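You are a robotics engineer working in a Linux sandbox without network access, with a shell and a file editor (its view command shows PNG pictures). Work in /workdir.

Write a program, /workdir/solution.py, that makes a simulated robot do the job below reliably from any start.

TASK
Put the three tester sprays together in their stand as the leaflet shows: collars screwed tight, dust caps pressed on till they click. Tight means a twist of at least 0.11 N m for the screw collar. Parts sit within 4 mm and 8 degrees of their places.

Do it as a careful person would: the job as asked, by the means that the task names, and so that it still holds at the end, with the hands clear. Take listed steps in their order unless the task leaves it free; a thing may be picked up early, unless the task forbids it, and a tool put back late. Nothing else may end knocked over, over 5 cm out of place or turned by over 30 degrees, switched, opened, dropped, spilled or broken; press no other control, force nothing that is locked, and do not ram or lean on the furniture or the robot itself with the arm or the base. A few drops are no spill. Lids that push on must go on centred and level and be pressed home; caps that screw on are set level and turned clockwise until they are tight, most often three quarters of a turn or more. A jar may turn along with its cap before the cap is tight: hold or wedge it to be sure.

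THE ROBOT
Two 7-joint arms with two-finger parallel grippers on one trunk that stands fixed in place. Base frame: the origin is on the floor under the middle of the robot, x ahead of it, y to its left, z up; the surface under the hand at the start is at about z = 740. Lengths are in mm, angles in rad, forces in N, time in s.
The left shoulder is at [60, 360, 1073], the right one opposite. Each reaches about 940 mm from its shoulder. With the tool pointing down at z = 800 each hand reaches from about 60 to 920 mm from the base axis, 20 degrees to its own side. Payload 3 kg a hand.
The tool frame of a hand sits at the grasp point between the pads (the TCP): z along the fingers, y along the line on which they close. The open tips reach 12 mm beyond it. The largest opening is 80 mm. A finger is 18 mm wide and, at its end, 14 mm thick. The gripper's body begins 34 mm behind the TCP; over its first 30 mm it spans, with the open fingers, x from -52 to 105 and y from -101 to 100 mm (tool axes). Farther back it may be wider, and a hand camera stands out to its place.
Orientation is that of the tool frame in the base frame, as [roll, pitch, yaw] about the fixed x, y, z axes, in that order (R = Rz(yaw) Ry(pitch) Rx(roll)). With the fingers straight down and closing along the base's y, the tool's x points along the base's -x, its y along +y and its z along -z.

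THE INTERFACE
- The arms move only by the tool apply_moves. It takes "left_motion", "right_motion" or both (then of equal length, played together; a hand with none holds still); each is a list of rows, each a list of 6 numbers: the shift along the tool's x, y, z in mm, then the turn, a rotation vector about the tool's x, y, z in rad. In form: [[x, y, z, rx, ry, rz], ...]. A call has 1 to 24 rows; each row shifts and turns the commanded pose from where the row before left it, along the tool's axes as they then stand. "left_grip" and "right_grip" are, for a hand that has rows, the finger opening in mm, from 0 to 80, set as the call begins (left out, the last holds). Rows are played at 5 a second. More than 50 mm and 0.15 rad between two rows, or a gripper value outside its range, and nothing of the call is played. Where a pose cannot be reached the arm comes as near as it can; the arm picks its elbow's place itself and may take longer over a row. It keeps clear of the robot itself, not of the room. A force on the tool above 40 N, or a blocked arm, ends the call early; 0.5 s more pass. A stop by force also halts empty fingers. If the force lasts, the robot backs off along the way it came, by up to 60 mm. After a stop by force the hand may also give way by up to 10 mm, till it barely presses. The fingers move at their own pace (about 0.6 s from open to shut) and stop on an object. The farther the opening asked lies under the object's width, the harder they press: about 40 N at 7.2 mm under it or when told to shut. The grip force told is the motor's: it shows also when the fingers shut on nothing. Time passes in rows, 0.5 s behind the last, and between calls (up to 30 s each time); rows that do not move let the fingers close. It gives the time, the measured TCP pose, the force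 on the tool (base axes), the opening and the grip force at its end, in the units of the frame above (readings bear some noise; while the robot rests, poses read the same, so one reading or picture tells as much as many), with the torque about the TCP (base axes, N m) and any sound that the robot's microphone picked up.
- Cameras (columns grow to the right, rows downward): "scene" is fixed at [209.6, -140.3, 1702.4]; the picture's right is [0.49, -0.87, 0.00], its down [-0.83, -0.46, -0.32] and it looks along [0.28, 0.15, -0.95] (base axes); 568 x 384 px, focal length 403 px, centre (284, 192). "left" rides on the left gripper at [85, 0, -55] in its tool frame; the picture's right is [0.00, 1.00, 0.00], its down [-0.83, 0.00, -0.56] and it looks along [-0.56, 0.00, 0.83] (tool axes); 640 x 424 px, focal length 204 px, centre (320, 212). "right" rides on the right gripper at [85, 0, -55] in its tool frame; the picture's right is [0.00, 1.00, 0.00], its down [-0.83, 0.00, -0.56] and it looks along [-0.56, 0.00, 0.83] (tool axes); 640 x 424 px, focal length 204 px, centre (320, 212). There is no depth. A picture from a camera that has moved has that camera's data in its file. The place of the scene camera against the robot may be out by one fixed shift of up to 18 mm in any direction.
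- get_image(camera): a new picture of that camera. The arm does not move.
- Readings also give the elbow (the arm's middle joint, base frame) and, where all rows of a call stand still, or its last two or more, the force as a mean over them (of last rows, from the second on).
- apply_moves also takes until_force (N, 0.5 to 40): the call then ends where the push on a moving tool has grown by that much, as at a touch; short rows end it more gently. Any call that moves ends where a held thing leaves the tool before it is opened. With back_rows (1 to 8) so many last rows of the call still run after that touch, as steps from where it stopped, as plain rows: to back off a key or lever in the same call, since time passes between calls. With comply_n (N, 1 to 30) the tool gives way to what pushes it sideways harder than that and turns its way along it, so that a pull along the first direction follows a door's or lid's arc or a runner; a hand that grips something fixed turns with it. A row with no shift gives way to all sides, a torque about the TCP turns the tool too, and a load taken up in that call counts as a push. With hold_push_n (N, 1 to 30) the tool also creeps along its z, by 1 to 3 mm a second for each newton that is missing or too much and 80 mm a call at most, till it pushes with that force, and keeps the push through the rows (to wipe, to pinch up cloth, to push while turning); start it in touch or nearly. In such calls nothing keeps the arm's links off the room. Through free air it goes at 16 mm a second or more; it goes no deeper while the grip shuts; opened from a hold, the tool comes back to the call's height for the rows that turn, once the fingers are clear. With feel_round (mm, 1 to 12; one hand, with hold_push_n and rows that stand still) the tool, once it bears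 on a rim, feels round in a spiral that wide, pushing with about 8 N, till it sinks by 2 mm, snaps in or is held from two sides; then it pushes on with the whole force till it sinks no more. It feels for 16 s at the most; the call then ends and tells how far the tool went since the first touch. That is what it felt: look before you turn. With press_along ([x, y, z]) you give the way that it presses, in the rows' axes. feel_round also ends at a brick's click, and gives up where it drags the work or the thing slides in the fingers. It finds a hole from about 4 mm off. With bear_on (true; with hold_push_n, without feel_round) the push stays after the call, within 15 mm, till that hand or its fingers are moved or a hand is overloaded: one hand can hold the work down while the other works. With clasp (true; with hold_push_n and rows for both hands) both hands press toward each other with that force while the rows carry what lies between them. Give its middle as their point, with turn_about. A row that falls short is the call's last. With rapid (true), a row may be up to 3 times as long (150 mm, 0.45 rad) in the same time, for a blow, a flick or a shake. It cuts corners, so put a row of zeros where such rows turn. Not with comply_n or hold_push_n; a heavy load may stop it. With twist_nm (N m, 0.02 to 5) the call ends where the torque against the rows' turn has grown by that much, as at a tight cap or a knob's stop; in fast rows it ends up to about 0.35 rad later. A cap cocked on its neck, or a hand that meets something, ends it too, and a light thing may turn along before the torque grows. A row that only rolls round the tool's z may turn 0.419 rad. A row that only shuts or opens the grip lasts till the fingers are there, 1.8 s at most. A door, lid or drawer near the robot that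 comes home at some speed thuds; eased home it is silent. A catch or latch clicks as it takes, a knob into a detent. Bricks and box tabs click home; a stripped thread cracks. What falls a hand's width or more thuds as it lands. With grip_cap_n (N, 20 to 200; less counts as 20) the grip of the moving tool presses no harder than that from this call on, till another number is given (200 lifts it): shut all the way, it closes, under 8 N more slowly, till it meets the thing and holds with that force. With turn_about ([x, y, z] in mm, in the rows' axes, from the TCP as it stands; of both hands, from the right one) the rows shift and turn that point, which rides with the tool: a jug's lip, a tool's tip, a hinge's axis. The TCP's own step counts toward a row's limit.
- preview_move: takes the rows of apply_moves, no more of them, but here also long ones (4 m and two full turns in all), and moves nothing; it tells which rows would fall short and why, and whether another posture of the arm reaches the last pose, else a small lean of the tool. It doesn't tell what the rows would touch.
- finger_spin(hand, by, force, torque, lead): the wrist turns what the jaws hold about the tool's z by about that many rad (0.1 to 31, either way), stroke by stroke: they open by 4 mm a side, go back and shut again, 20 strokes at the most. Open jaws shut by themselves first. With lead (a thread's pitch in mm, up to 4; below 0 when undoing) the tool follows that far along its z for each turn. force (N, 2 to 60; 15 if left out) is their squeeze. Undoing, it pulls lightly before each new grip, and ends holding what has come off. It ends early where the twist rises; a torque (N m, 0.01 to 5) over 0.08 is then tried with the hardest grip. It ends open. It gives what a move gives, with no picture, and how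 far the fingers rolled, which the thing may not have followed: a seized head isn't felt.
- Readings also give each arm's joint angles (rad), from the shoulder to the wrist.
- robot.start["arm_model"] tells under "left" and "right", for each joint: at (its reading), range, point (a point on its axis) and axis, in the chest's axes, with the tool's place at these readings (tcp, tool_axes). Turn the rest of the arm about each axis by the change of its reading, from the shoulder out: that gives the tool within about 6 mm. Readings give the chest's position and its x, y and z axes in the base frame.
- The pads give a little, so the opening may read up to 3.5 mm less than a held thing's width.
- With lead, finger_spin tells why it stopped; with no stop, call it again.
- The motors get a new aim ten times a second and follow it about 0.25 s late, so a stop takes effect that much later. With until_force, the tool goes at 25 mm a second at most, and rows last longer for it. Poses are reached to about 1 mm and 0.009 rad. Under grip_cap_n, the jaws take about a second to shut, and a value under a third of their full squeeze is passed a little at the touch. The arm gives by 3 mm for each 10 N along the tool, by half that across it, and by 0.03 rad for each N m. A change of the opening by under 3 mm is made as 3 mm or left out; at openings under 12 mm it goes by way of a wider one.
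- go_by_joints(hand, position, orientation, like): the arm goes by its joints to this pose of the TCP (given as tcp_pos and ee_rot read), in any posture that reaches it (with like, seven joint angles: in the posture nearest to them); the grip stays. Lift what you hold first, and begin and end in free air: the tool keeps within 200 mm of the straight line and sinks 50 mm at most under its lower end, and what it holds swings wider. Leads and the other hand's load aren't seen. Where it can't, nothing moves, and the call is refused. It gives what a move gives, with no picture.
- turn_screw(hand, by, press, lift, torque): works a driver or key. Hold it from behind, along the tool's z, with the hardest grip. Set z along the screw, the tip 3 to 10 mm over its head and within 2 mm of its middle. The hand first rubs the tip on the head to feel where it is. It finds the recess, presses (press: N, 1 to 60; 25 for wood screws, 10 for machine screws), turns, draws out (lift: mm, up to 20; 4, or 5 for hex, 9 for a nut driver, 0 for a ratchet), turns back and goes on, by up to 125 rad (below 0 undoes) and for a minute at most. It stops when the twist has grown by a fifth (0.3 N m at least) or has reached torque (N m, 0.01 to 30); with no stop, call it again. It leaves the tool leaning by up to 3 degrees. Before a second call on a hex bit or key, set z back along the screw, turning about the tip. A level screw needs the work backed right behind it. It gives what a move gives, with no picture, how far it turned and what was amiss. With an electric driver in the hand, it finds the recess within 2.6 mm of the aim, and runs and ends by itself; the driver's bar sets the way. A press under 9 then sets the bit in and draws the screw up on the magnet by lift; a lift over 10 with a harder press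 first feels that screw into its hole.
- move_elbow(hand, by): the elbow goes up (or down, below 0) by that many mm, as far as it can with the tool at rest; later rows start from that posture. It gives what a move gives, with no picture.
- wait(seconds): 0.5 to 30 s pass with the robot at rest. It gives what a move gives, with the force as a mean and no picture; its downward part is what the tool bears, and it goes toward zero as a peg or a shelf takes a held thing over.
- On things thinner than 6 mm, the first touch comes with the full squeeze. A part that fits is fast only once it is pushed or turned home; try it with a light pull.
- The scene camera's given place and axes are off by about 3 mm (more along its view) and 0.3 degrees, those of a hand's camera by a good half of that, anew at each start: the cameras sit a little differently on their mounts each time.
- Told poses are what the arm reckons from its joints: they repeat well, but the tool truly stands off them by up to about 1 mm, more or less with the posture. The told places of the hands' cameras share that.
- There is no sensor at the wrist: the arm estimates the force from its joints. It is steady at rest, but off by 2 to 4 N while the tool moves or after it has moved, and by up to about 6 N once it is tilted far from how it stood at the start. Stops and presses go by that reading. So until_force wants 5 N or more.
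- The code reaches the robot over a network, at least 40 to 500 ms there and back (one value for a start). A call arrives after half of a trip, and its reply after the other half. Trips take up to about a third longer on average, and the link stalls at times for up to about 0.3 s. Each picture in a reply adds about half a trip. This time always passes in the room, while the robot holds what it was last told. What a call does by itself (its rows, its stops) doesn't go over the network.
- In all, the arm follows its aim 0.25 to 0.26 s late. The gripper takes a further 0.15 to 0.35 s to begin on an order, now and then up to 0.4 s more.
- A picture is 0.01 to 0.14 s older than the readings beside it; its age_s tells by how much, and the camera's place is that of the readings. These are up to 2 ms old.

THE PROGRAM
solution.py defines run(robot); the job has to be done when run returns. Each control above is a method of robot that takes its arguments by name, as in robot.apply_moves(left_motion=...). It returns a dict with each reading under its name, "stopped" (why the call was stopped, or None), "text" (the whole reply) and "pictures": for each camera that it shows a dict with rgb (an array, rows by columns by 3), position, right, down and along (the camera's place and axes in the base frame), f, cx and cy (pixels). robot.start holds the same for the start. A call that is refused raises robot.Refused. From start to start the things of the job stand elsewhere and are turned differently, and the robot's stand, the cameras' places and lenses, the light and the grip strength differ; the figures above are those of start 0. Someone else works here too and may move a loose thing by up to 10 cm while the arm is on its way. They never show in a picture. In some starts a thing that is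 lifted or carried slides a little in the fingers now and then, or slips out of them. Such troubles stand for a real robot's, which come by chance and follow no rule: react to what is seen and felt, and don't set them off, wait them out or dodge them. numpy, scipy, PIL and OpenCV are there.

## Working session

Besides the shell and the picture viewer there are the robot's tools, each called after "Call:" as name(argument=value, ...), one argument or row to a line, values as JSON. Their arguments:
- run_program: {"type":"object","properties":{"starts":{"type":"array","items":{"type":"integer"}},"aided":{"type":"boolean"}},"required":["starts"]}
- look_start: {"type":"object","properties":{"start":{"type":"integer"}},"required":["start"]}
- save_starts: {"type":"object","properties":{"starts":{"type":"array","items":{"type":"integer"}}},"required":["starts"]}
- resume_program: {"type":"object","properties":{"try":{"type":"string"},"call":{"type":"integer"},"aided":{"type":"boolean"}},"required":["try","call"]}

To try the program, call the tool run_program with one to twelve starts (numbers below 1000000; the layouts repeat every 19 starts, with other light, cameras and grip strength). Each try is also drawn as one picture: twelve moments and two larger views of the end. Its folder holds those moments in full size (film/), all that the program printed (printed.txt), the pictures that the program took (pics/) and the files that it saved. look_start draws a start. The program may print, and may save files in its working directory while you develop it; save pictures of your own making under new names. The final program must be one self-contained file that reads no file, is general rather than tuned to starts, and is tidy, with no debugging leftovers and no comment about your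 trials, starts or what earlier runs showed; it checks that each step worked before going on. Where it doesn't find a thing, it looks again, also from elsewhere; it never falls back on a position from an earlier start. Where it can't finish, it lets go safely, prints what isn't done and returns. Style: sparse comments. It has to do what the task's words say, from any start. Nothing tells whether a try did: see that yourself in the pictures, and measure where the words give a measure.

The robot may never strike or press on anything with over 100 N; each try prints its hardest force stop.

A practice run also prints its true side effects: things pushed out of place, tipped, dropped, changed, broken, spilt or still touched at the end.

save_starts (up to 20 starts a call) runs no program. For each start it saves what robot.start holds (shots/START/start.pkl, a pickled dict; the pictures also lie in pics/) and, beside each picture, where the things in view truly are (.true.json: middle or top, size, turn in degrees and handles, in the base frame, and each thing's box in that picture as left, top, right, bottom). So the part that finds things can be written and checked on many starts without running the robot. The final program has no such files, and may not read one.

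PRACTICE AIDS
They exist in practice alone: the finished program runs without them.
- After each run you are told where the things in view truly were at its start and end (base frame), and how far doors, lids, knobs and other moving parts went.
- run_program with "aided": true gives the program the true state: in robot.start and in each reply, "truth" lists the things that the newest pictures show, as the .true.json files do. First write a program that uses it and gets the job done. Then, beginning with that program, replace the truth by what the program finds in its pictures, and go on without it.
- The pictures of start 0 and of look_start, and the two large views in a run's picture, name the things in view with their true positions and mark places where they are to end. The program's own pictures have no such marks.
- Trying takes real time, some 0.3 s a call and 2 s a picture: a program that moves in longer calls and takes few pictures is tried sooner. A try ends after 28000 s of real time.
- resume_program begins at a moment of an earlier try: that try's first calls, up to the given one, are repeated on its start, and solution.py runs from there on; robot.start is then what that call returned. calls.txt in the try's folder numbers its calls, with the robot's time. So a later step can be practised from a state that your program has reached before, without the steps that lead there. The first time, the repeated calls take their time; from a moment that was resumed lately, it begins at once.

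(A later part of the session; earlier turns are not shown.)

```bash
cd /workdir && cat src/a_geometry.py src/b_vision.py
```

```text
"""Puts three tester sprays together in their stand: bottles, pumps, collars, caps, then the sign."""
import collections
import functools
import itertools
import math
import re

import cv2
import numpy as np
from scipy import ndimage
from scipy.optimize import least_squares
from scipy.spatial import ConvexHull, cKDTree
from scipy.spatial.transform import Rotation

TABLE = 740.0
UP = np.array([0.0, 0.0, 1.0])


# ---------------------------------------------------------------- shapes

def spin(yaw):
    c, s = math.cos(yaw), math.sin(yaw)
    return np.array([[c, -s, 0], [s, c, 0], [0, 0, 1.0]])


def turn(vector):
    return Rotation.from_rotvec(vector).as_matrix()


def wrap(angle, period=2 * math.pi):
    return (angle + period / 2) % period - period / 2


def heading(line):
    """The yaw of a hand that closes along the line."""
    return math.atan2(-line[0], line[1])


def norm(vector):
    return float(np.linalg.norm(vector))


class Solid:
    """A convex piece of one colour."""

    def __init__(self, points, tone):
        points = np.asarray(points, float)
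        hull = ConvexHull(points)
        planes = np.unique(hull.equations.round(5), axis=0)
        self.points, self.faces, self.tone = points[hull.vertices], points[hull.simplices], tone
        self.normals, self.offsets = planes[:, :3], planes[:, 3]
        self.middle = self.points.mean(0)
        self.radius = np.linalg.norm(self.points - self.middle, axis=1).max()

    def cuts(self, eye, ends):
        rate = (ends - eye) @ self.normals.T + 1e-12
        share = -(self.normals @ eye + self.offsets) / rate
        enter = np.where(rate < 0, share, 0).max(1).clip(min=0)
        return enter < np.where(rate > 0, share, 1).min(1).clip(max=1)


def block(xs, ys, zs, tone):
    return Solid(list(itertools.product(xs, ys, zs)), tone)


def ring(radius, z, half=(0, 0), count=24):
    """A circle, or with half a rounded rectangle."""
    angles = (np.arange(count) + 0.5) * 2 * math.pi / count
    around = np.c_[np.cos(angles), np.sin(angles)]
    return np.c_[radius * around + np.sign(around) * half, np.full(count, float(z))]


def barrel(tone, *rings):
    return Solid(np.vstack([ring(*r) for r in rings]), tone)


def trough(x, y, inner, wall, floor, top, flare):
    """Four walls, each with a lip that leans out by flare (sideways, up)."""
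    solids = []
    for axis, side in itertools.product((0, 1), (-1, 1)):
        def section(out, z, thickness):
            corners = [(side * (inner[axis] / 2 + out + t), end * (inner[1 - axis] / 2 + wall), z)
                       for t in (0, thickness) for end in (-1, 1)]
            return [(x + c[axis], y + c[1 - axis], z) for c in corners]
        solids.append(Solid(section(0, floor, wall) + section(0, top, wall), 'black'))
        solids.append(Solid(section(0, top, wall) + section(flare[0], top + flare[1], flare[2]), 'black'))
    return solids


def bottle_shape(tone):
    half = (13.9, 6.8)
    return [barrel(tone, (9.1, 0, half), (11, 3, half), (11, 91.6, half), (9, 97.8, half), (5, 100.6, half)),
            barrel(tone, (11.9, 100.6), (11.9, 118)), barrel('mouth', (8.3, 117.9), (8.3, 118))]


COLOURS = ('purple', 'green', 'orange')
POCKETS = [np.array([x, 12.6, 10.0]) for x in (-78, 0, 78)]
SLOT = np.array([0, -27.5, 10.0])
SEAT_HEIGHTS = {'pump': 10.0, 'collar': 113.0, 'cap': 124.0}
RACK = [np.array([0, y, 14.0]) for y in (-48, 0, 48)]
SHAPES = {
    **{tone: bottle_shape(tone) for tone in COLOURS},
    'pump': [barrel('white', (7.15, 110), (7.15, 137), (5.5, 138)), barrel('white', (11.1, 108), (11.1, 110)),
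             barrel('white', (2.1, 74), (6, 82), (6, 108)), barrel('white', (2.1, 0), (2.1, 74))],
    'collar': [barrel('black', (15.6, 0), (15.6, 15.6)), barrel('black', (11, 15.6), (11, 22.5), (9.2, 24))],
    'cap': [barrel('teal', (13.5, 0), (13.5, 30.1), (11.7, 32))],
    'sign': [block((-90, 90), (-1.9, 1.9), (0, 34), 'yellow')],
    'stand': [block((-115, 115), (-47.5, 47.5), (0, 10), None),
              *[wall for x, y, _ in POCKETS for wall in trough(x, y, (51.5, 37.8), 4, 10, 32.1, (2.1, 1, 2.1))],
              *trough(*SLOT[:2], (181.1, 4.7), 4.2, 10, 13, (2.3, 3.2, 1.5))],
    'pump holder': [block((-30, 30), (-80, 80), (0, 8), 'wood'), block((-20, 20), (-78, 78), (112, 122), 'wood'),
                    block((-20, 20), (-78, -68), (8, 112), 'wood'), block((-20, 20), (68, 78), (8, 112), 'wood')],
    'sign holder': [block((-60, 60), (-20, 20), (0, 10), None), block((-50, 50), (-8, 8), (10, 18), None)],
    'leaflet': [Solid([(x, y, z) for x in (-215, 215) for y, z in ((-6, 0), (120, 268), (193, 0))], None)],
}


class Thing:
    """A shape at a place; its origin is the middle of its foot. base: what it rides on; fast: screwed or pressed home."""

    def __init__(self, kind, pos, yaw=0.0, solids=None, axes=None):
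        self.kind, self.pos = kind, np.array(pos, float)
        self.axes = spin(yaw) if axes is None else axes
        self.solids = solids or SHAPES[kind]
        self.base, self.index, self.fast = None, None, False

    @property
    def yaw(self):
        return math.atan2(self.axes[1, 0], self.axes[0, 0])

    @property
    def fallen(self):
        return self.axes[2, 2] < 0.99

    @property
    def seated(self):
        return self.base is not None and self.base.kind == 'stand'

    def world(self, points):
        return np.asarray(points, float) @ self.axes.T + self.pos

    def local(self, points):
        return (np.asarray(points, float) - self.pos) @ self.axes

    def copy(self, pos=None, yaw=None):
        return Thing(self.kind, self.pos if pos is None else pos, solids=self.solids,
                     axes=self.axes if yaw is None else spin(yaw))

    def skin(self):
        return self.world(skin_of(self.kind))


@functools.lru_cache(None)
def skin_of(kind):
    """Points all over a shape's surface; the pump holder is closed, as nothing gets under its top from above."""
    gap = 10.0 if kind == 'leaflet' else 4.0
    points = []
    for solid in SHAPES[kind] + [block((-20, 20), (-78, 78), (8, 112), None)] * (kind == 'pump holder'):
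        for a, b, c in solid.faces:
            n = int(max(norm(b - a), norm(c - a), norm(c - b)) / gap) + 1
            i, j = np.triu_indices(n + 1)
            points.append(a + np.outer(i / n, b - a) + np.outer((j - i) / n, c - a))
    points = np.vstack(points)
    return points[np.unique(np.round(points / gap), axis=0, return_index=True)[1]]


def hand_shape(opening):
    """What the hand's own camera sees of it, in tool axes."""
    solids = [block((-20, 20), (-104, 104), (-110, -34), None)]
    for side in (-1, 1):
        def section(inner, outer, z):
            return [(x, side * (opening / 2 + y), z) for x in (-9.5, 9.5) for y in (inner, outer)]
        solids.append(Solid(section(0.8, 14.5, 10.5) + section(0.8, 14.5, -5), 'black'))
        solids.append(Solid(section(8, 15, -5) + section(12, 27, -22) + section(0, 27, -36), None))
    return solids


# ---------------------------------------------------------------- pictures

CONTRAST = {'purple': (0, -1, 1), 'green': (-0.7, 1, -0.3), 'orange': (1, 0, -1), 'teal': (-1, 0.5, 0.5),
            'yellow': (0.4, 0.6, -1), 'black': (-0.5, -0.3, -0.2), 'white': (0.2, 0.2, 0.6),
            'wood': (0.2, 0.7, -1), 'mouth': (-0.4, -0.4, -0.2)}


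def tones_of(rgb):
    """Colour masks, after a white balance on the grey palm at the picture's foot and then on the table."""
    red, green, blue = np.moveaxis(np.log(cv2.GaussianBlur(rgb, (0, 0), 0.6) + 6), -1, 0)
    a, b, light = red - green, green - blue, rgb.max(-1)
    a -= np.median(a[-15:]) + 0.02
    b -= np.median(b[-15:])
    brown, level = (abs(a - 0.25) < 0.1) & (abs(b - a) < 0.1), 110.0
    if brown.sum() > 8000:
        a -= np.median(a[brown]) - 0.24
        b -= np.median(b[brown]) - 0.25
        level = np.median(light[brown])
    teal = (a < -0.33) & (abs(b + 0.05) < 0.17)
    black = ((light < 0.3 * level) | (light < 0.75 * level) & (abs(a + 0.02) < 0.13) & (abs(b) < 0.16)) & ~teal
    tones = {'purple': (a > 0.05) & (b < -0.25) & (light > 0.2 * level), 'green': (a < -0.22) & (b > 0.15),
             'orange': (a > 0.31) & (b > 0.5), 'yellow': (a > -0.05) & (a < 0.3) & (b > 0.4 + a),
             'teal': teal, 'black': black, 'table': (a > 0.11) & (a < 0.42) & (abs(b - a) < 0.11) & ~black,
             'wood': (a > 0.08) & (a < 0.5) & (b > a + 0.1) & (b < a + 0.5),
             'mouth': light < 0.6 * cv2.dilate(light, np.ones((9, 9))),
             'white': (abs(a + 0.01) < 0.09) & (abs(b - 0.03) < 0.15) & (light > 0.8 * level)}
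    return {name: mask.astype(np.float32) for name, mask in tones.items()}


def sample(image, pixels):
    pixels = np.clip(pixels - 0.5, -9, 9999).astype(np.float32)
    return cv2.remap(image, pixels, None, cv2.INTER_LINEAR, borderValue=0)


def camera_frame(picture):
    return np.array(picture['position'], float), np.array([picture[k] for k in ('right', 'down', 'along')], float).T


class View:
    """A hand camera's picture; mount is that camera's correction (shift and turn, tool axes)."""

    def __init__(self, picture, pos, axes, opening, mount, load=None):
        self.rgb = np.asarray(picture['rgb'], np.float32)
        self.tones = tones_of(self.rgb)
        self.focal, self.centre = picture['f'], np.array([picture['cx'], picture['cy']], float)
        self.told_eye, self.told_axes = camera_frame(picture)
        self.hand = Thing('hand', pos, solids=hand_shape(opening), axes=axes)
        self.opening = opening
        self.remount(mount)
        self.carry(load)

    def carry(self, load):
        self.load, self.carried = load, [self.hand, load] if load else [self.hand]
        self.open = np.float32(~self.cover(self.carried, grow=3))

    def remount(self, mount):
        self.eye = self.told_eye + self.hand.axes @ mount[:3]
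        self.axes = turn(self.hand.axes @ mount[3:]) @ self.told_axes

    def project(self, points):
        seen = (points - self.eye) @ self.axes
        depth = seen[..., 2:]
        return np.where(depth > 5, self.centre + self.focal * seen[..., :2] / depth.clip(min=5), -1e4)

    def ray(self, pixel):
        return self.axes @ np.append((pixel - self.centre) / self.focal, 1)

    def cover(self, things, grow=0, tone=None):
        mask = np.zeros(self.rgb.shape[:2], np.uint8)
        for thing in things:
            for solid in thing.solids:
                if tone is None or solid.tone == tone:
                    seen = (thing.world(solid.points) - self.eye) @ self.axes
                    if seen[:, 2].max() > 10:
                        pixels = self.centre - 0.5 + self.focal * seen[:, :2] / seen[:, 2:].clip(min=10)
                        hull = cv2.convexHull(np.round(pixels * 8).astype(np.int32))
                        cv2.fillConvexPoly(mask, hull, 1, shift=3)
        if grow:
            mask = cv2.dilate(mask, cv2.getStructuringElement(cv2.MORPH_ELLIPSE, (2 * grow + 1,) * 2))
        return mask > 0

    def outline(self, thing, others):
        """Points of the thing's silhouette that should show, with their outward normals in the picture."""
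        pieces = [(t, s) for t in dict.fromkeys([thing, *self.carried, *others]) for s in t.solids]
        found = []
        for solid in thing.solids:
            pixels = self.project(thing.world(solid.points))
            if solid.tone is None or pixels.min() < -3000:
                continue
            hull = cv2.convexHull(pixels.astype(np.float32), returnPoints=False)[:, 0]
            closed = np.append(hull, hull[0])
            steps = np.diff(pixels[closed], axis=0)
            run = np.append(0, np.cumsum(np.linalg.norm(steps, axis=1)))
            marks = np.arange(0.5, run[-1], max(1.5, run[-1] / 120))
            side = np.searchsorted(run, marks) - 1
            share = ((marks - run[side]) / np.diff(run)[side])[:, None]
            points = solid.points[closed[side]] * (1 - share) + solid.points[closed[side + 1]] * share
            normals = steps[side] @ [[0, -1], [1, 0]] / np.diff(run)[side, None]
            spots = thing.world(points)
            margin = normals @ self.axes[:, :2].T * ((spots - self.eye) @ self.axes[:, 2:] * 2.5 / self.focal)
            at = self.project(spots)
            shows = (at > 4).all(1) & (at < np.array(self.rgb.shape[1::-1]) - 4).all(1)
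            rays = spots - self.eye
            rays /= np.linalg.norm(rays, axis=1)[:, None]
            for owner, other in pieces:
                way = owner.world(other.middle) - self.eye
                if other is solid and owner is thing or \
                        not (way @ way - (rays @ way) ** 2 < (other.radius + 5) ** 2).any():
                    continue
                eye, outside = owner.local(self.eye), owner.local(spots + margin)
                beyond = eye + (outside - eye) * (4 if other.tone == solid.tone else 0.96)
                shows &= ~other.cuts(eye, beyond)
                shows &= ~other.cuts(eye, eye + (owner.local(spots - margin) - eye) * 0.96)
            if shows.any():
                found.append((solid.tone, points[shows], normals[shows]))
        return found

    def edges(self, thing, outline, reach):
        """Seeks an outline in the picture: points found, normals, where their edges lie, number sought."""
        steps = np.arange(-reach - 2, reach + 2.1, 0.5)
        matched, total = [(np.zeros((0, 3)), np.zeros((0, 2)), np.zeros((0, 2)))], 0
        for tone, points, normals in outline:
            start = self.project(thing.world(points))
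            path = start[:, None] + steps[:, None] * normals[:, None]
            level = cv2.GaussianBlur(sample(self.rgb, path) @ np.float32(CONTRAST[tone]), (5, 1), 1.0)
            inside = sample(self.tones[tone], path)
            fall = level[:, 3:-5] - level[:, 5:-3]
            fits = np.maximum(inside[:, :-8], inside[:, 2:-6]) * (1.2 - inside[:, 8:])
            peak = (fall >= level[:, 2:-6] - level[:, 4:-4]) & (fall > level[:, 4:-4] - level[:, 6:-2])
            merit = fall * fits * peak * np.exp(-0.5 * (steps[4:-4] / reach) ** 2)
            best, rows = merit.argmax(1) + 4, np.arange(len(points))
            before, top, after = (level[rows, best + k - 1] - level[rows, best + k + 1] for k in (-1, 0, 1))
            shift = steps[best] + 0.25 * (after - before) / np.maximum(2 * top - before - after, 1e-6)
            good = merit.max(1) > 2.5
            matched.append((points[good], normals[good], (start + shift[:, None] * normals)[good]))
            total += len(points)
        points, normals, pixels = (np.vstack(part) for part in zip(*matched))
        return points, normals, pixels, total

    def presence(self, thing, others):
        """How many of the thing's outline points should show, and the share of them with its colour inside."""
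        depths = np.array([[[2.5]], [[5.0]]])
        votes = [sample(self.tones[tone], self.project(thing.world(points)) - depths * normals).max(0)
                 for tone, points, normals in self.outline(thing, others)]
        votes = np.concatenate(votes or [[]])
        return len(votes), votes.sum() / max(len(votes), 1)


# Outline points that match, their share of those that should, that share in the last picture alone,
# and a measure that ranks matches by both their extent and their closeness.
Match = collections.namedtuple('Match', 'points share latest merit')


def misfit(view, thing, edges):
    points, normals, pixels, _ = edges
    return ((view.project(thing.world(points)) - pixels) * normals).sum(1)


def fit(thing, views, others, moves, reaches=(7, 4, 2.5, 2.5), about=(0, 0, 0)):
    """Lays the thing's outline on the pictures. moves: rows of (shift, turn), each scaled to its likely size."""
    moves = np.array(moves, float)
    axes, pivot = thing.axes, thing.world(about)
    amounts = np.zeros(len(moves))

    def put(amounts):
        move = amounts @ moves
        thing.axes = turn(move[3:]) @ axes
        thing.pos = pivot + move[:3] - thing.axes @ about

    def residuals(amounts):
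        put(amounts)
        return np.concatenate([misfit(v, thing, e) for v, e in zip(views, edges)] + [amounts * 0.7])

    for reach in reaches:
        edges = [view.edges(thing, view.outline(thing, others), reach) for view in views]
        amounts = least_squares(residuals, amounts, loss='soft_l1' if reach > 3 else 'cauchy', f_scale=0.7,
                                max_nfev=15).x
        put(amounts)
    errors = [abs(misfit(v, thing, e)) for v, e in zip(views, edges)]
    close, sought = [int((error < 1.2).sum()) for error in errors], max(1, sum(e[3] for e in edges))
    merit = np.exp(-3 * np.concatenate(errors) ** 2).sum() ** 2 / sought
    return Match(sum(close), sum(close) / sought, (close[-1] + 4) / (edges[-1][3] + 4), merit)


def shifts(*vectors):
    return [np.r_[v, 0, 0, 0] for v in vectors]


def turns(*vectors):
    return [np.r_[0, 0, 0, v] for v in vectors]


SLIDE = shifts((20, 0, 0), (0, 20, 0))
SWIVEL = SLIDE + turns((0, 0, 0.4))
TUMBLE = SWIVEL + shifts(8 * UP) + turns((0.2, 0, 0), (0, 0.2, 0))


def sideways(view):
    """The moves that a single picture shows well."""
    return shifts(8 * view.hand.axes[:, 1], 1.5 * UP) + turns(0.05 * UP)


PAD_FACE = (9.0, 1.0, 9.27, -4.55, 10.05)


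def calibrate(views):
    """Finds how a camera truly sits from the near faces of its hand's pads; None if they don't show."""
    x, inner, outer, back, tip = PAD_FACE
    likely = np.array([1.6] * 3 + [0.0023] * 3)

    def pad_outline(view):
        found = []
        for side in (-1, 1):
            corners = np.array([(x, side * (view.opening / 2 + y), z)
                                for y, z in ((outer, back), (outer, tip), (inner, tip))])
            pixels = view.project(view.hand.world(corners))
            for a, b, count in ((0, 1, 14), (1, 2, 9)):
                normal = (pixels[b] - pixels[a]) @ [[0, -1], [1, 0]]
                normal *= np.sign(normal @ (pixels[1] - pixels.mean(0))) / norm(normal)
                points = corners[a] + np.linspace(0.2, 0.8, count)[:, None] * (corners[b] - corners[a])
                found.append(('black', points, np.tile(normal, (count, 1))))
        return found

    def residuals(amounts):
        for view in views:
            view.remount(amounts * likely)
        return np.concatenate([misfit(v, v.hand, e) for v, e in zip(views, edges)] + [amounts * 0.5])

    amounts = np.zeros(6)
    for reach in (10, 7, 4, 2.5, 2.5):
        edges = [view.edges(view.hand, pad_outline(view), reach) for view in views]
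        amounts = least_squares(residuals, amounts, loss='soft_l1' if reach > 3 else 'cauchy', f_scale=0.5).x
        close = (abs(residuals(amounts)) < 0.8).sum() / sum(e[3] for e in edges)
    return amounts * likely if close > 0.6 else None
```

```bash
cd /workdir && cat src/c_search.py src/d_arm.py
```

```text
# ---------------------------------------------------------------- finding things

def spots(xs, ys):
    return np.array(list(itertools.product(xs, ys)), float)


def circle(radius, count=8):
    return ring(radius, 0, count=count)[:, :2]


def round_pattern(tone, height, radius):
    return [(tone, height, circle(7, 6), 1), (tone, height, circle(radius + 16), -1.5),
            ('table', 0, circle(radius + 24), 0.3)]


# Where each kind shows which colour: (colour, height over the table, places, weight).
PATTERNS = {
    **{tone: [(tone, 8, circle(8, 4), 0.5), (tone, 88, circle(10, 6), 0.6), (tone, 108, circle(6, 4), 0.4),
              (tone, 100, circle(48), -1), (tone, 0, circle(50), -1.3), ('table', 0, circle(55), 0.3)]
       for tone in COLOURS},
    'cap': round_pattern('teal', 17, 13.5),
    'collar': round_pattern('black', 10, 15.6),
    'stand': [('black', 22, spots((-106, -50, -28, 28, 50, 106), (0, 25)), 0.6),
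              ('black', 22, spots((-90, -66, -12, 12, 66, 90), (-8, 33)), 0.6),
              ('black', 13, spots(range(-80, 81, 40), (-32, -23)), 0.5),
              ('yellow', 10, spots(range(-105, 106, 30), (-44,)), 0.7),
              ('white', 10, spots((-104, 104), (-34, -24)), 0.3),
              ('table', 0, spots(range(-90, 91, 45), (-60, 75)), 0.3)],
    'pump holder': [('white', 138, spots((-2, 2), (-48, 0, 48)), 0.7), ('white', 124, spots((-6, 6), (-48, 0, 48)), 0.5),
                    ('wood', 122, spots((-14, 0, 14), (-72, -24, 24, 72)), 1),
                    ('wood', 122, spots((-36, 36), (-60, 0, 60)), -0.3)],
    'sign': [('yellow', 41, spots(range(-84, 85, 14), (0,)), 1), ('yellow', 18, spots((-82, -72, 72, 82), (0,)), 0.4),
             ('yellow', 30, spots((-102, 102), (0,)), -0.4), ('yellow', 30, spots(range(-80, 81, 40), (-30, 30)), -0.4),
             ('wood', 10, spots((-50, 0, 50), (-15, 15)), 0.3)],
    'leaflet': [('white', 10, spots(range(-200, 201, 20), (4,)), 1), ('white', 90, spots(range(-200, 201, 25), (34,)), 0.5),
                ('table', 0, spots(range(-200, 201, 20), (-10,)), 1), ('white', 10, spots((-230, -220, 220, 230), (4,)), -0.5)],
}
TURNS = {'stand': np.radians(np.arange(0, 360, 3)), 'pump holder': np.radians(np.arange(0, 180, 5)),
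         'sign': np.radians(np.arange(0, 180, 2)), 'leaflet': np.radians(np.arange(-130, -49, 2))}
BENCH = ((240, 1100), (-480, 520))


def candidates(kind, views, known, area=BENCH, count=6):
    """The places where the kind's colour pattern suits the pictures best: (score, x, y, yaw)."""
    pattern = PATTERNS[kind]
    cell = 5.0 if kind == 'leaflet' else 3.0
    pad = int(max(np.linalg.norm(places, axis=1).max() for _, _, places, _ in pattern) / cell) + 2
    xs, ys = (np.arange(low - pad * cell, high + pad * cell, cell) for low, high in area)
    grid = np.stack(np.meshgrid(xs, ys, [TABLE], indexing='ij'), -1)[:, :, 0]
    clear = [view.open * ~view.cover(known, grow=2) for view in views]
    layers = []
    for tone, height, places, weight in pattern:
        pixels = [view.project(grid + height * UP) for view in views]
        votes = sum(sample((2 * v.tones[tone] - 1 if weight > 0 else v.tones[tone]) * c, p)
                    for v, c, p in zip(views, clear, pixels))
        seen = sum(sample(c, p) for c, p in zip(clear, pixels))
        layers.append((places, votes / (seen + 0.3) * np.float32(weight / len(places))))
    rows, columns = len(xs) - 2 * pad, len(ys) - 2 * pad
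    best, yaws = np.full((rows, columns), -9.0), np.zeros((rows, columns))
    for yaw in TURNS.get(kind, [0.0]):
        score = np.zeros((rows, columns), np.float32)
        for places, layer in layers:
            for i, j in np.round(places @ spin(yaw)[:2, :2].T / cell).astype(int) + pad:
                score += layer[i:i + rows, j:j + columns]
        yaws[score > best] = yaw
        best = np.maximum(best, score)
    best = cv2.GaussianBlur(best, (0, 0), 0.7) / sum(max(entry[3], 0) for entry in pattern)
    found, apart = [], 300 if kind == 'leaflet' else 27
    for _ in range(count):
        i, j = np.unravel_index(best.argmax(), best.shape)
        found.append((best[i, j], xs[i + pad], ys[j + pad], yaws[i, j]))
        best[np.hypot(*np.ogrid[-i:rows - i, -j:columns - j]) * cell < apart] = -9
    return found


def moves_of(thing):
    return SLIDE if thing.kind in ('cap', 'collar', 'pump') and abs(thing.axes[2, 2]) > 0.99 else SWIVEL


def search(kind, count, views, known, area=BENCH):
    """Up to count things of the kind that the pictures show, besides those known."""
    found = []
    for score, x, y, yaw in candidates(kind, views, known, area, count + 2):
        if score < 0.1:
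            break
        if kind == 'leaflet':
            found += [(score, Thing(kind, (x, y, TABLE), yaw))] * int(score > 0.5)
            continue
        for start in np.radians((0, 45, 90, 135)) if kind in COLOURS else [yaw]:
            thing = Thing(kind, (x, y, TABLE + 10 * (kind == 'sign')), start)
            match = fit(thing, views, known, moves_of(thing), (10, 7, 4, 2.5, 2.5))
            if match.points > 30 and match.share > max(0.35, 0.75 - score):
                found.append((score + match.share, thing))
    best = []
    for _, thing in sorted(found, key=lambda entry: -entry[0]):
        if len(best) < count and all(norm(thing.pos - other.pos) > 24 for other in best):
            best.append(thing)
    return best


# The parts that can fall any way up: the height of the middle of their bulk, and their length.
BULKS = {**dict.fromkeys(COLOURS, (55, 118)), 'pump': (110, 138), 'collar': (12, 24), 'cap': (16, 32)}


def blobs(kind, views, known, area):
    """Clouds of points in space at which the pictures agree on the kind's colour."""
    tone = SHAPES[kind][0].tone
    spans = [np.arange(*span, 4.0) for span in area] + [TABLE + np.arange(6, 190, 6.0)]
    grid = np.stack(np.meshgrid(*spans, indexing='ij'), -1)
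    plain = tone in ('white', 'black')
    alike = [t for t in known if t.kind in (kind, 'leaflet') or plain and t.kind != 'pump holder']
    votes = 0
    for view in views:
        mask = view.tones[tone] * ~view.cover(alike, grow=1)
        floor = cv2.dilate(cv2.blur(mask, (61, 61)), np.ones((41, 41))) > 0.45 if plain else False
        vote = np.where(floor, -0.3, np.where(mask > 0, 1, -1.0 * ~view.cover(known, grow=2)))
        votes += sample(np.float32(vote * view.open), view.project(grid).reshape(len(grid), -1, 2))
    votes = ndimage.gaussian_filter(votes.reshape(grid.shape[:3]), (1, 1, 0.5)) * (1 - (spans[2] - TABLE) / 500)
    for _ in range(8):
        peak = np.unravel_index(votes.argmax(), votes.shape)
        if votes[peak] < 0.7:
            return
        near = np.linalg.norm(grid - grid[peak], axis=-1) < 15 + BULKS[kind][1] / 2
        patches, _ = ndimage.label(near & (votes > 0.55 * votes[peak]))
        blob = patches == patches[peak]
        yield grid[blob]
        votes[ndimage.binary_dilation(blob, iterations=4)] = -9


def attitudes(kind, blob):
    """The ways in which a thing of the kind could fill the blob."""
    axis = np.linalg.eigh(np.cov(blob.T, bias=True))[1][:, 2]
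    yaw, tilt = math.atan2(axis[1], axis[0]), math.acos(np.clip(axis[2], -1, 1))
    if kind in ('cap', 'collar'):
        ways = [(0, 0), (0, math.pi)] + [(yaw + more, math.pi / 2) for more in np.arange(8) * math.pi / 4]
    else:
        ways = [(yaw, 0), (yaw, tilt), (yaw + math.pi, math.pi - tilt), (yaw, math.pi / 2), (yaw + math.pi, math.pi / 2)]
    rolls = (0, math.pi / 2) if kind in COLOURS else (0,)
    return [spin(yaw) @ turn([0, tilt, 0]) @ spin(roll) for (yaw, tilt), roll in itertools.product(ways, rolls)]


def hollow(thing, views):
    """Whether the upper end of a standing cap or collar is its wide open one, which is shaded inside."""
    radius, dim, least = (12, 0.5, 0.6) if thing.kind == 'collar' else (9.5, 0.8, 0.3)
    disc = thing.world(np.vstack([ring(r, BULKS[thing.kind][1], count=int(3 * r)) for r in np.arange(1, radius + 3)]))
    inside = np.linalg.norm((disc - thing.pos)[:, :2], axis=1) < radius
    lights = [sample(view.rgb.max(-1), view.project(disc)[None])[0] for view in views]
    return min((light[inside] < dim * np.percentile(light, 90)).mean() for light in lights) > least


def search_fallen(kind, views, known, guess=None):
    """A thing of the kind in whatever attitude the pictures show it, near the guess if there is one; or None."""
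    middle, found = BULKS[kind][0] * UP, []
    area = [(at - 70, at + 70) for at in guess.world(middle)[:2]] if guess else BENCH
    trials = [Thing(kind, blob.mean(0) - axes @ middle, axes=axes)
              for blob in blobs(kind, views, known, area) for axes in attitudes(kind, blob)]
    for thing in trials + [guess.copy()] if guess else trials:
        thing.pos[2] += max(0, TABLE - thing.skin()[:, 2].min())
        match = fit(thing, views, known, TUMBLE, (12, 8, 5, 2.5, 2.5), middle)
        if match.points > 40 and match.share > 0.45 and thing.skin()[:, 2].min() > TABLE - 14:
            found.append((match.merit, thing))
    if not found:
        return None
    thing = max(found, key=lambda entry: entry[0])[1]
    if thing.axes[2, 2] > 0.99 or kind in ('cap', 'collar') and abs(thing.axes[2, 2]) > 0.9:
        thing = Thing(kind, thing.world(middle) - middle, thing.yaw)
        fit(thing, views, known, moves_of(thing) + shifts(8 * UP))
        if kind in ('cap', 'collar') and hollow(thing, views):
            thing = Thing(kind, thing.world(2 * middle), axes=turn([math.pi, 0, 0]))
            fit(thing, views, known, SLIDE + shifts(8 * UP))
        over = thing.skin()[:, 2].min() - TABLE
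        thing.pos[2] -= over * (over < 7)
    return thing


def find_clutter(views, known):
    """Points on all that is neither bare table nor known: small patches are low things, wide ones flat or floor."""
    cells = np.stack(np.meshgrid(np.arange(200, 1000, 6.0), np.arange(-480, 620, 6.0), [TABLE], indexing='ij'), -1)[:, :, 0]
    bare = seen = 0
    for view in views:
        clear, pixels = view.open * ~view.cover(known, grow=4), view.project(cells)
        bare, seen = bare + sample(view.tones['table'] * clear, pixels), seen + sample(clear, pixels)
    taken = cv2.morphologyEx(np.uint8((seen > 0.5) & (bare < 0.3 * seen)), cv2.MORPH_OPEN, np.ones((4, 4)))
    _, patches, sizes, _ = cv2.connectedComponentsWithStats(taken)
    cells[..., 2] += np.where(sizes[patches, cv2.CC_STAT_AREA] > 1000, -3, 19)
    return cells[(taken > 0) & (np.indices(taken.shape).sum(0) % 2 == 0)]


# ---------------------------------------------------------------- arms

class Trouble(Exception):
    """Something went wrong that a new look and another try may mend."""


class Pose:
    """The tool pointing down, headed along yaw (not wrapped) and pitched about the line on which it closes."""

    def __init__(self, pos, yaw=0.0, pitch=0.0):
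        self.pos, self.yaw, self.pitch = np.array(pos, float), yaw, pitch
        c, s = math.cos(pitch), math.sin(pitch)
        self.axes = spin(yaw) @ np.array([[-c, 0, s], [0, 1, 0], [-s, 0, -c]])

    def shifted(self, by):
        return Pose(self.pos + by, self.yaw, self.pitch)

    def at_height(self, z):
        return self.shifted((z - self.pos[2]) * UP)

    def steps_to(self, other, length, angle):
        swing = math.hypot(other.yaw - self.yaw, other.pitch - self.pitch)
        n = math.ceil(max(norm(other.pos - self.pos) / length, swing / angle) - 1e-6)
        return [Pose(self.pos + k * (other.pos - self.pos), self.yaw + k * (other.yaw - self.yaw),
                     self.pitch + k * (other.pitch - self.pitch)) for k in np.arange(1, n + 1) / max(n, 1)]


class Grasp:
    """How a thing sits in the hand: its foot in tool axes, the pitch that sets it upright, its yaw less the hand's."""

    def __init__(self, thing, pos, axes, seen=None):
        seen = seen or thing
        self.thing, self.foot = thing, (seen.pos - pos) @ axes
        inside = axes.T @ seen.axes
        self.pitch = math.atan2(-inside[0, 2], -inside[2, 2])
        level = Pose(pos, 0, self.pitch).axes @ inside
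        self.twist = math.atan2(level[1, 0], level[0, 0])

    def pose_for(self, foot, yaw):
        pose = Pose(foot, yaw, self.pitch)
        return pose.shifted(-pose.axes @ self.foot)

    def load_at(self, pos, axes):
        inside = Pose(pos, 0, self.pitch).axes.T @ spin(self.twist)
        return Thing(self.thing.kind, pos + axes @ self.foot, axes=axes @ inside)


UPPER_ARM, FOREARM, WRIST_BACK, WRIST_SIDE, FOREARM_KINK = 326.6, 392.8, 207.0, 88.0, 0.212


def rows_between(pos, axes, poses):
    rows = []
    for pose in poses:
        rows.append([*((pose.pos - pos) @ axes), *Rotation.from_matrix(axes.T @ pose.axes).as_rotvec()])
        pos, axes = pose.pos, pose.axes
    return [[float(value) for value in row] for row in rows]


class Arm:
    def __init__(self, robot, side):
        self.robot, self.side, self.sign = robot, side, 1 if side == 'left' else -1
        model = robot.start['arm_model'][side]
        self.shoulder = np.array(robot.start['chest position']) + model['point'][1]
        roll_sign = np.sign(model['axis'][6][2])
        self.roll_range = sorted(roll_sign * np.array(model['range'][6]))
        self.mount, self.grasp, self.parked, self.clicks = np.zeros(6), None, False, 0
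        self.read(robot.start)
        eye, axes = camera_frame(robot.start['pictures'][side])
        self.tool_from_camera = (self.pos - eye) @ axes, axes.T @ self.axes
        self.aim = Pose(self.pos, self.bearing(self.pos) + roll_sign * model['at'][6])
        self.resync()

    def read(self, reply):
        self.pos = np.array(reply[self.side + '_tcp_pos'], float)
        self.axes = Rotation.from_euler('xyz', reply[self.side + '_ee_rot']).as_matrix()
        self.opening = reply[self.side + '_opening']
        self.torque = reply[self.side + '_moment'][2]

    def listen(self, reply):
        self.clicks += bool(re.search('heard.*(snap|click)', reply.get('text', '')))

    @property
    def pose(self):
        yaw = self.aim.yaw + wrap(heading(self.axes[:, 1]) - self.aim.yaw)
        return Pose(self.pos, yaw, math.atan2(self.axes[:, 2] @ spin(yaw)[:, 0], -self.axes[2, 2]))

    def resync(self):
        self.aim, self.aim_axes = self.pose, self.axes

    def bearing(self, pos):
        return math.atan2(*(pos - self.shoulder)[1::-1])

    def posture(self, pose):
        """With the elbow up: wrist, forearm's direction, room to full stretch (mm) and to the roll's ends (rad)."""
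        z = pose.axes[:, 2]
        wrist = back = pose.pos - WRIST_BACK * z
        for _ in range(4):
            way = wrist - self.shoulder
            span = norm(way)
            bend = math.acos(np.clip((span ** 2 + FOREARM ** 2 - UPPER_ARM ** 2) / (2 * span * FOREARM), -1, 1))
            slope = math.asin(way[2] / span) - bend - FOREARM_KINK
            forearm = spin(self.bearing(wrist)) @ [math.cos(slope), 0, math.sin(slope)]
            outward = forearm - (forearm @ z) * z
            outward /= norm(outward)
            wrist = back - WRIST_SIDE * outward
        plain = pose.yaw - self.bearing(pose.pos)
        roll = plain + wrap(math.atan2(-outward @ pose.axes[:, 1], -outward @ pose.axes[:, 0]) - plain)
        slack = UPPER_ARM + FOREARM - norm(wrist - self.shoulder)
        return wrist, forearm, slack, min(roll - self.roll_range[0], self.roll_range[1] - roll)

    def reaches(self, pose, spare=6.0):
        _, _, slack, roll_room = self.posture(pose)
        return slack > spare and roll_room > 0.12

    def swings(self, start, end):
        """Whether the arm reaches all poses on the way between two, a little higher up."""
        return all(self.reaches(pose.shifted(50 * UP), 0) for pose in start.steps_to(end, 80, 0.3))

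    def follow(self, poses, rest=0, grip=None, **options):
        """Plays the poses as rows; returns why they were stopped, if they were."""
        if grip is not None:
            options[self.side + '_grip'] = float(np.clip(grip, 0, 80))
        poses = poses + [(poses or [self.aim])[-1]] * rest or [self.aim]
        for first in range(0, len(poses), 24):
            path = [self.aim, *poses[first:first + 24]]
            rows = rows_between(self.aim.pos, self.aim_axes, path[1:])
            reply = self.robot.apply_moves(**{self.side + '_motion': rows}, **options)
            self.read(reply)
            self.listen(reply)
            stopped = reply['stopped']
            self.aim = self.nearest_on(path) if stopped else path[-1]
            self.aim_axes = self.aim.axes
            if stopped:
                if 'measured one' in stopped:
                    self.resync()
                return stopped
        return None

    def nearest_on(self, path):
        fine = [path[0]] + [pose for a, b in zip(path, path[1:]) for pose in a.steps_to(b, 0.2, 0.004)]
        return min(fine, key=lambda pose: norm(pose.pos - self.pos) + 100 * norm(pose.axes - self.axes))

    def move(self, *corners, stride=45.0, rest=0, grip=None):
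        """Goes through free air, from corner to corner."""
        poses, last = [], self.aim
        for corner in corners:
            steps = last.steps_to(corner, stride, 0.14)
            poses += [last] * bool(poses and steps) + steps
            last = corner
        stopped = self.follow(poses, rest, grip)
        if stopped:
            raise Trouble(f'the {self.side} arm was stopped: {stopped}')
        missed = norm(self.pos - self.aim.pos)
        if rest and missed > 2:
            self.resync()
            if missed > 15:
                raise Trouble(f'the {self.side} arm fell short')

    def roll(self, yaw):
        """Turns the upright tool about itself."""
        if self.follow(self.aim.steps_to(Pose(self.aim.pos, yaw), 1, 0.4), rest=1):
            raise Trouble(f'the {self.side} hand was stopped while turning')

    def trim(self, goal, foot=(0, 0, 0), within=0.5):
        """Nudges the hand until the point foot (tool axes) stands as it would in the goal pose."""
        for share in (1, 0.6):
            off = goal.pos + goal.axes @ foot - self.pos - self.axes @ foot
            swing = goal.yaw - self.pose.yaw
            if norm(off * [1, 1, 0.3]) < within and abs(swing) + abs(goal.pitch - self.aim.pitch) < within / 80:
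                return
            self.move(Pose(self.aim.pos + share * off, self.aim.yaw + share * swing, goal.pitch), stride=15, rest=1)

    def lower(self, by, force, gentle=0.0):
        """Goes straight down, the last part slowly, until the push has grown by force; tells whether it has."""
        slow = self.aim.shifted(-max(by - gentle, 0) * UP)
        poses = self.aim.steps_to(slow, max(5.0, by / 10), 1) + slow.steps_to(self.aim.shifted(-by * UP), 2.5, 1)
        stopped = self.follow(poses, until_force=force)
        if stopped and 'as much as was asked' not in stopped:
            raise Trouble(f'the {self.side} arm was stopped: {stopped}')
        return bool(stopped)

    def holds(self):
        return PARTS[self.grasp.thing.kind].fills(self.opening, self.grasp.twist)

        self.follow([], grip=opening)

    def look(self):
        reply = self.robot.get_image(camera=self.side)
        self.listen(reply)
        picture = reply['pictures'][self.side]
        (eye, axes), (shift, swing) = camera_frame(picture), self.tool_from_camera
        self.pos, self.axes = eye + axes @ shift, axes @ swing
        load = self.grasp and self.grasp.load_at(self.pos, self.axes)
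        return View(picture, self.pos, self.axes, self.opening, self.mount, load)
```

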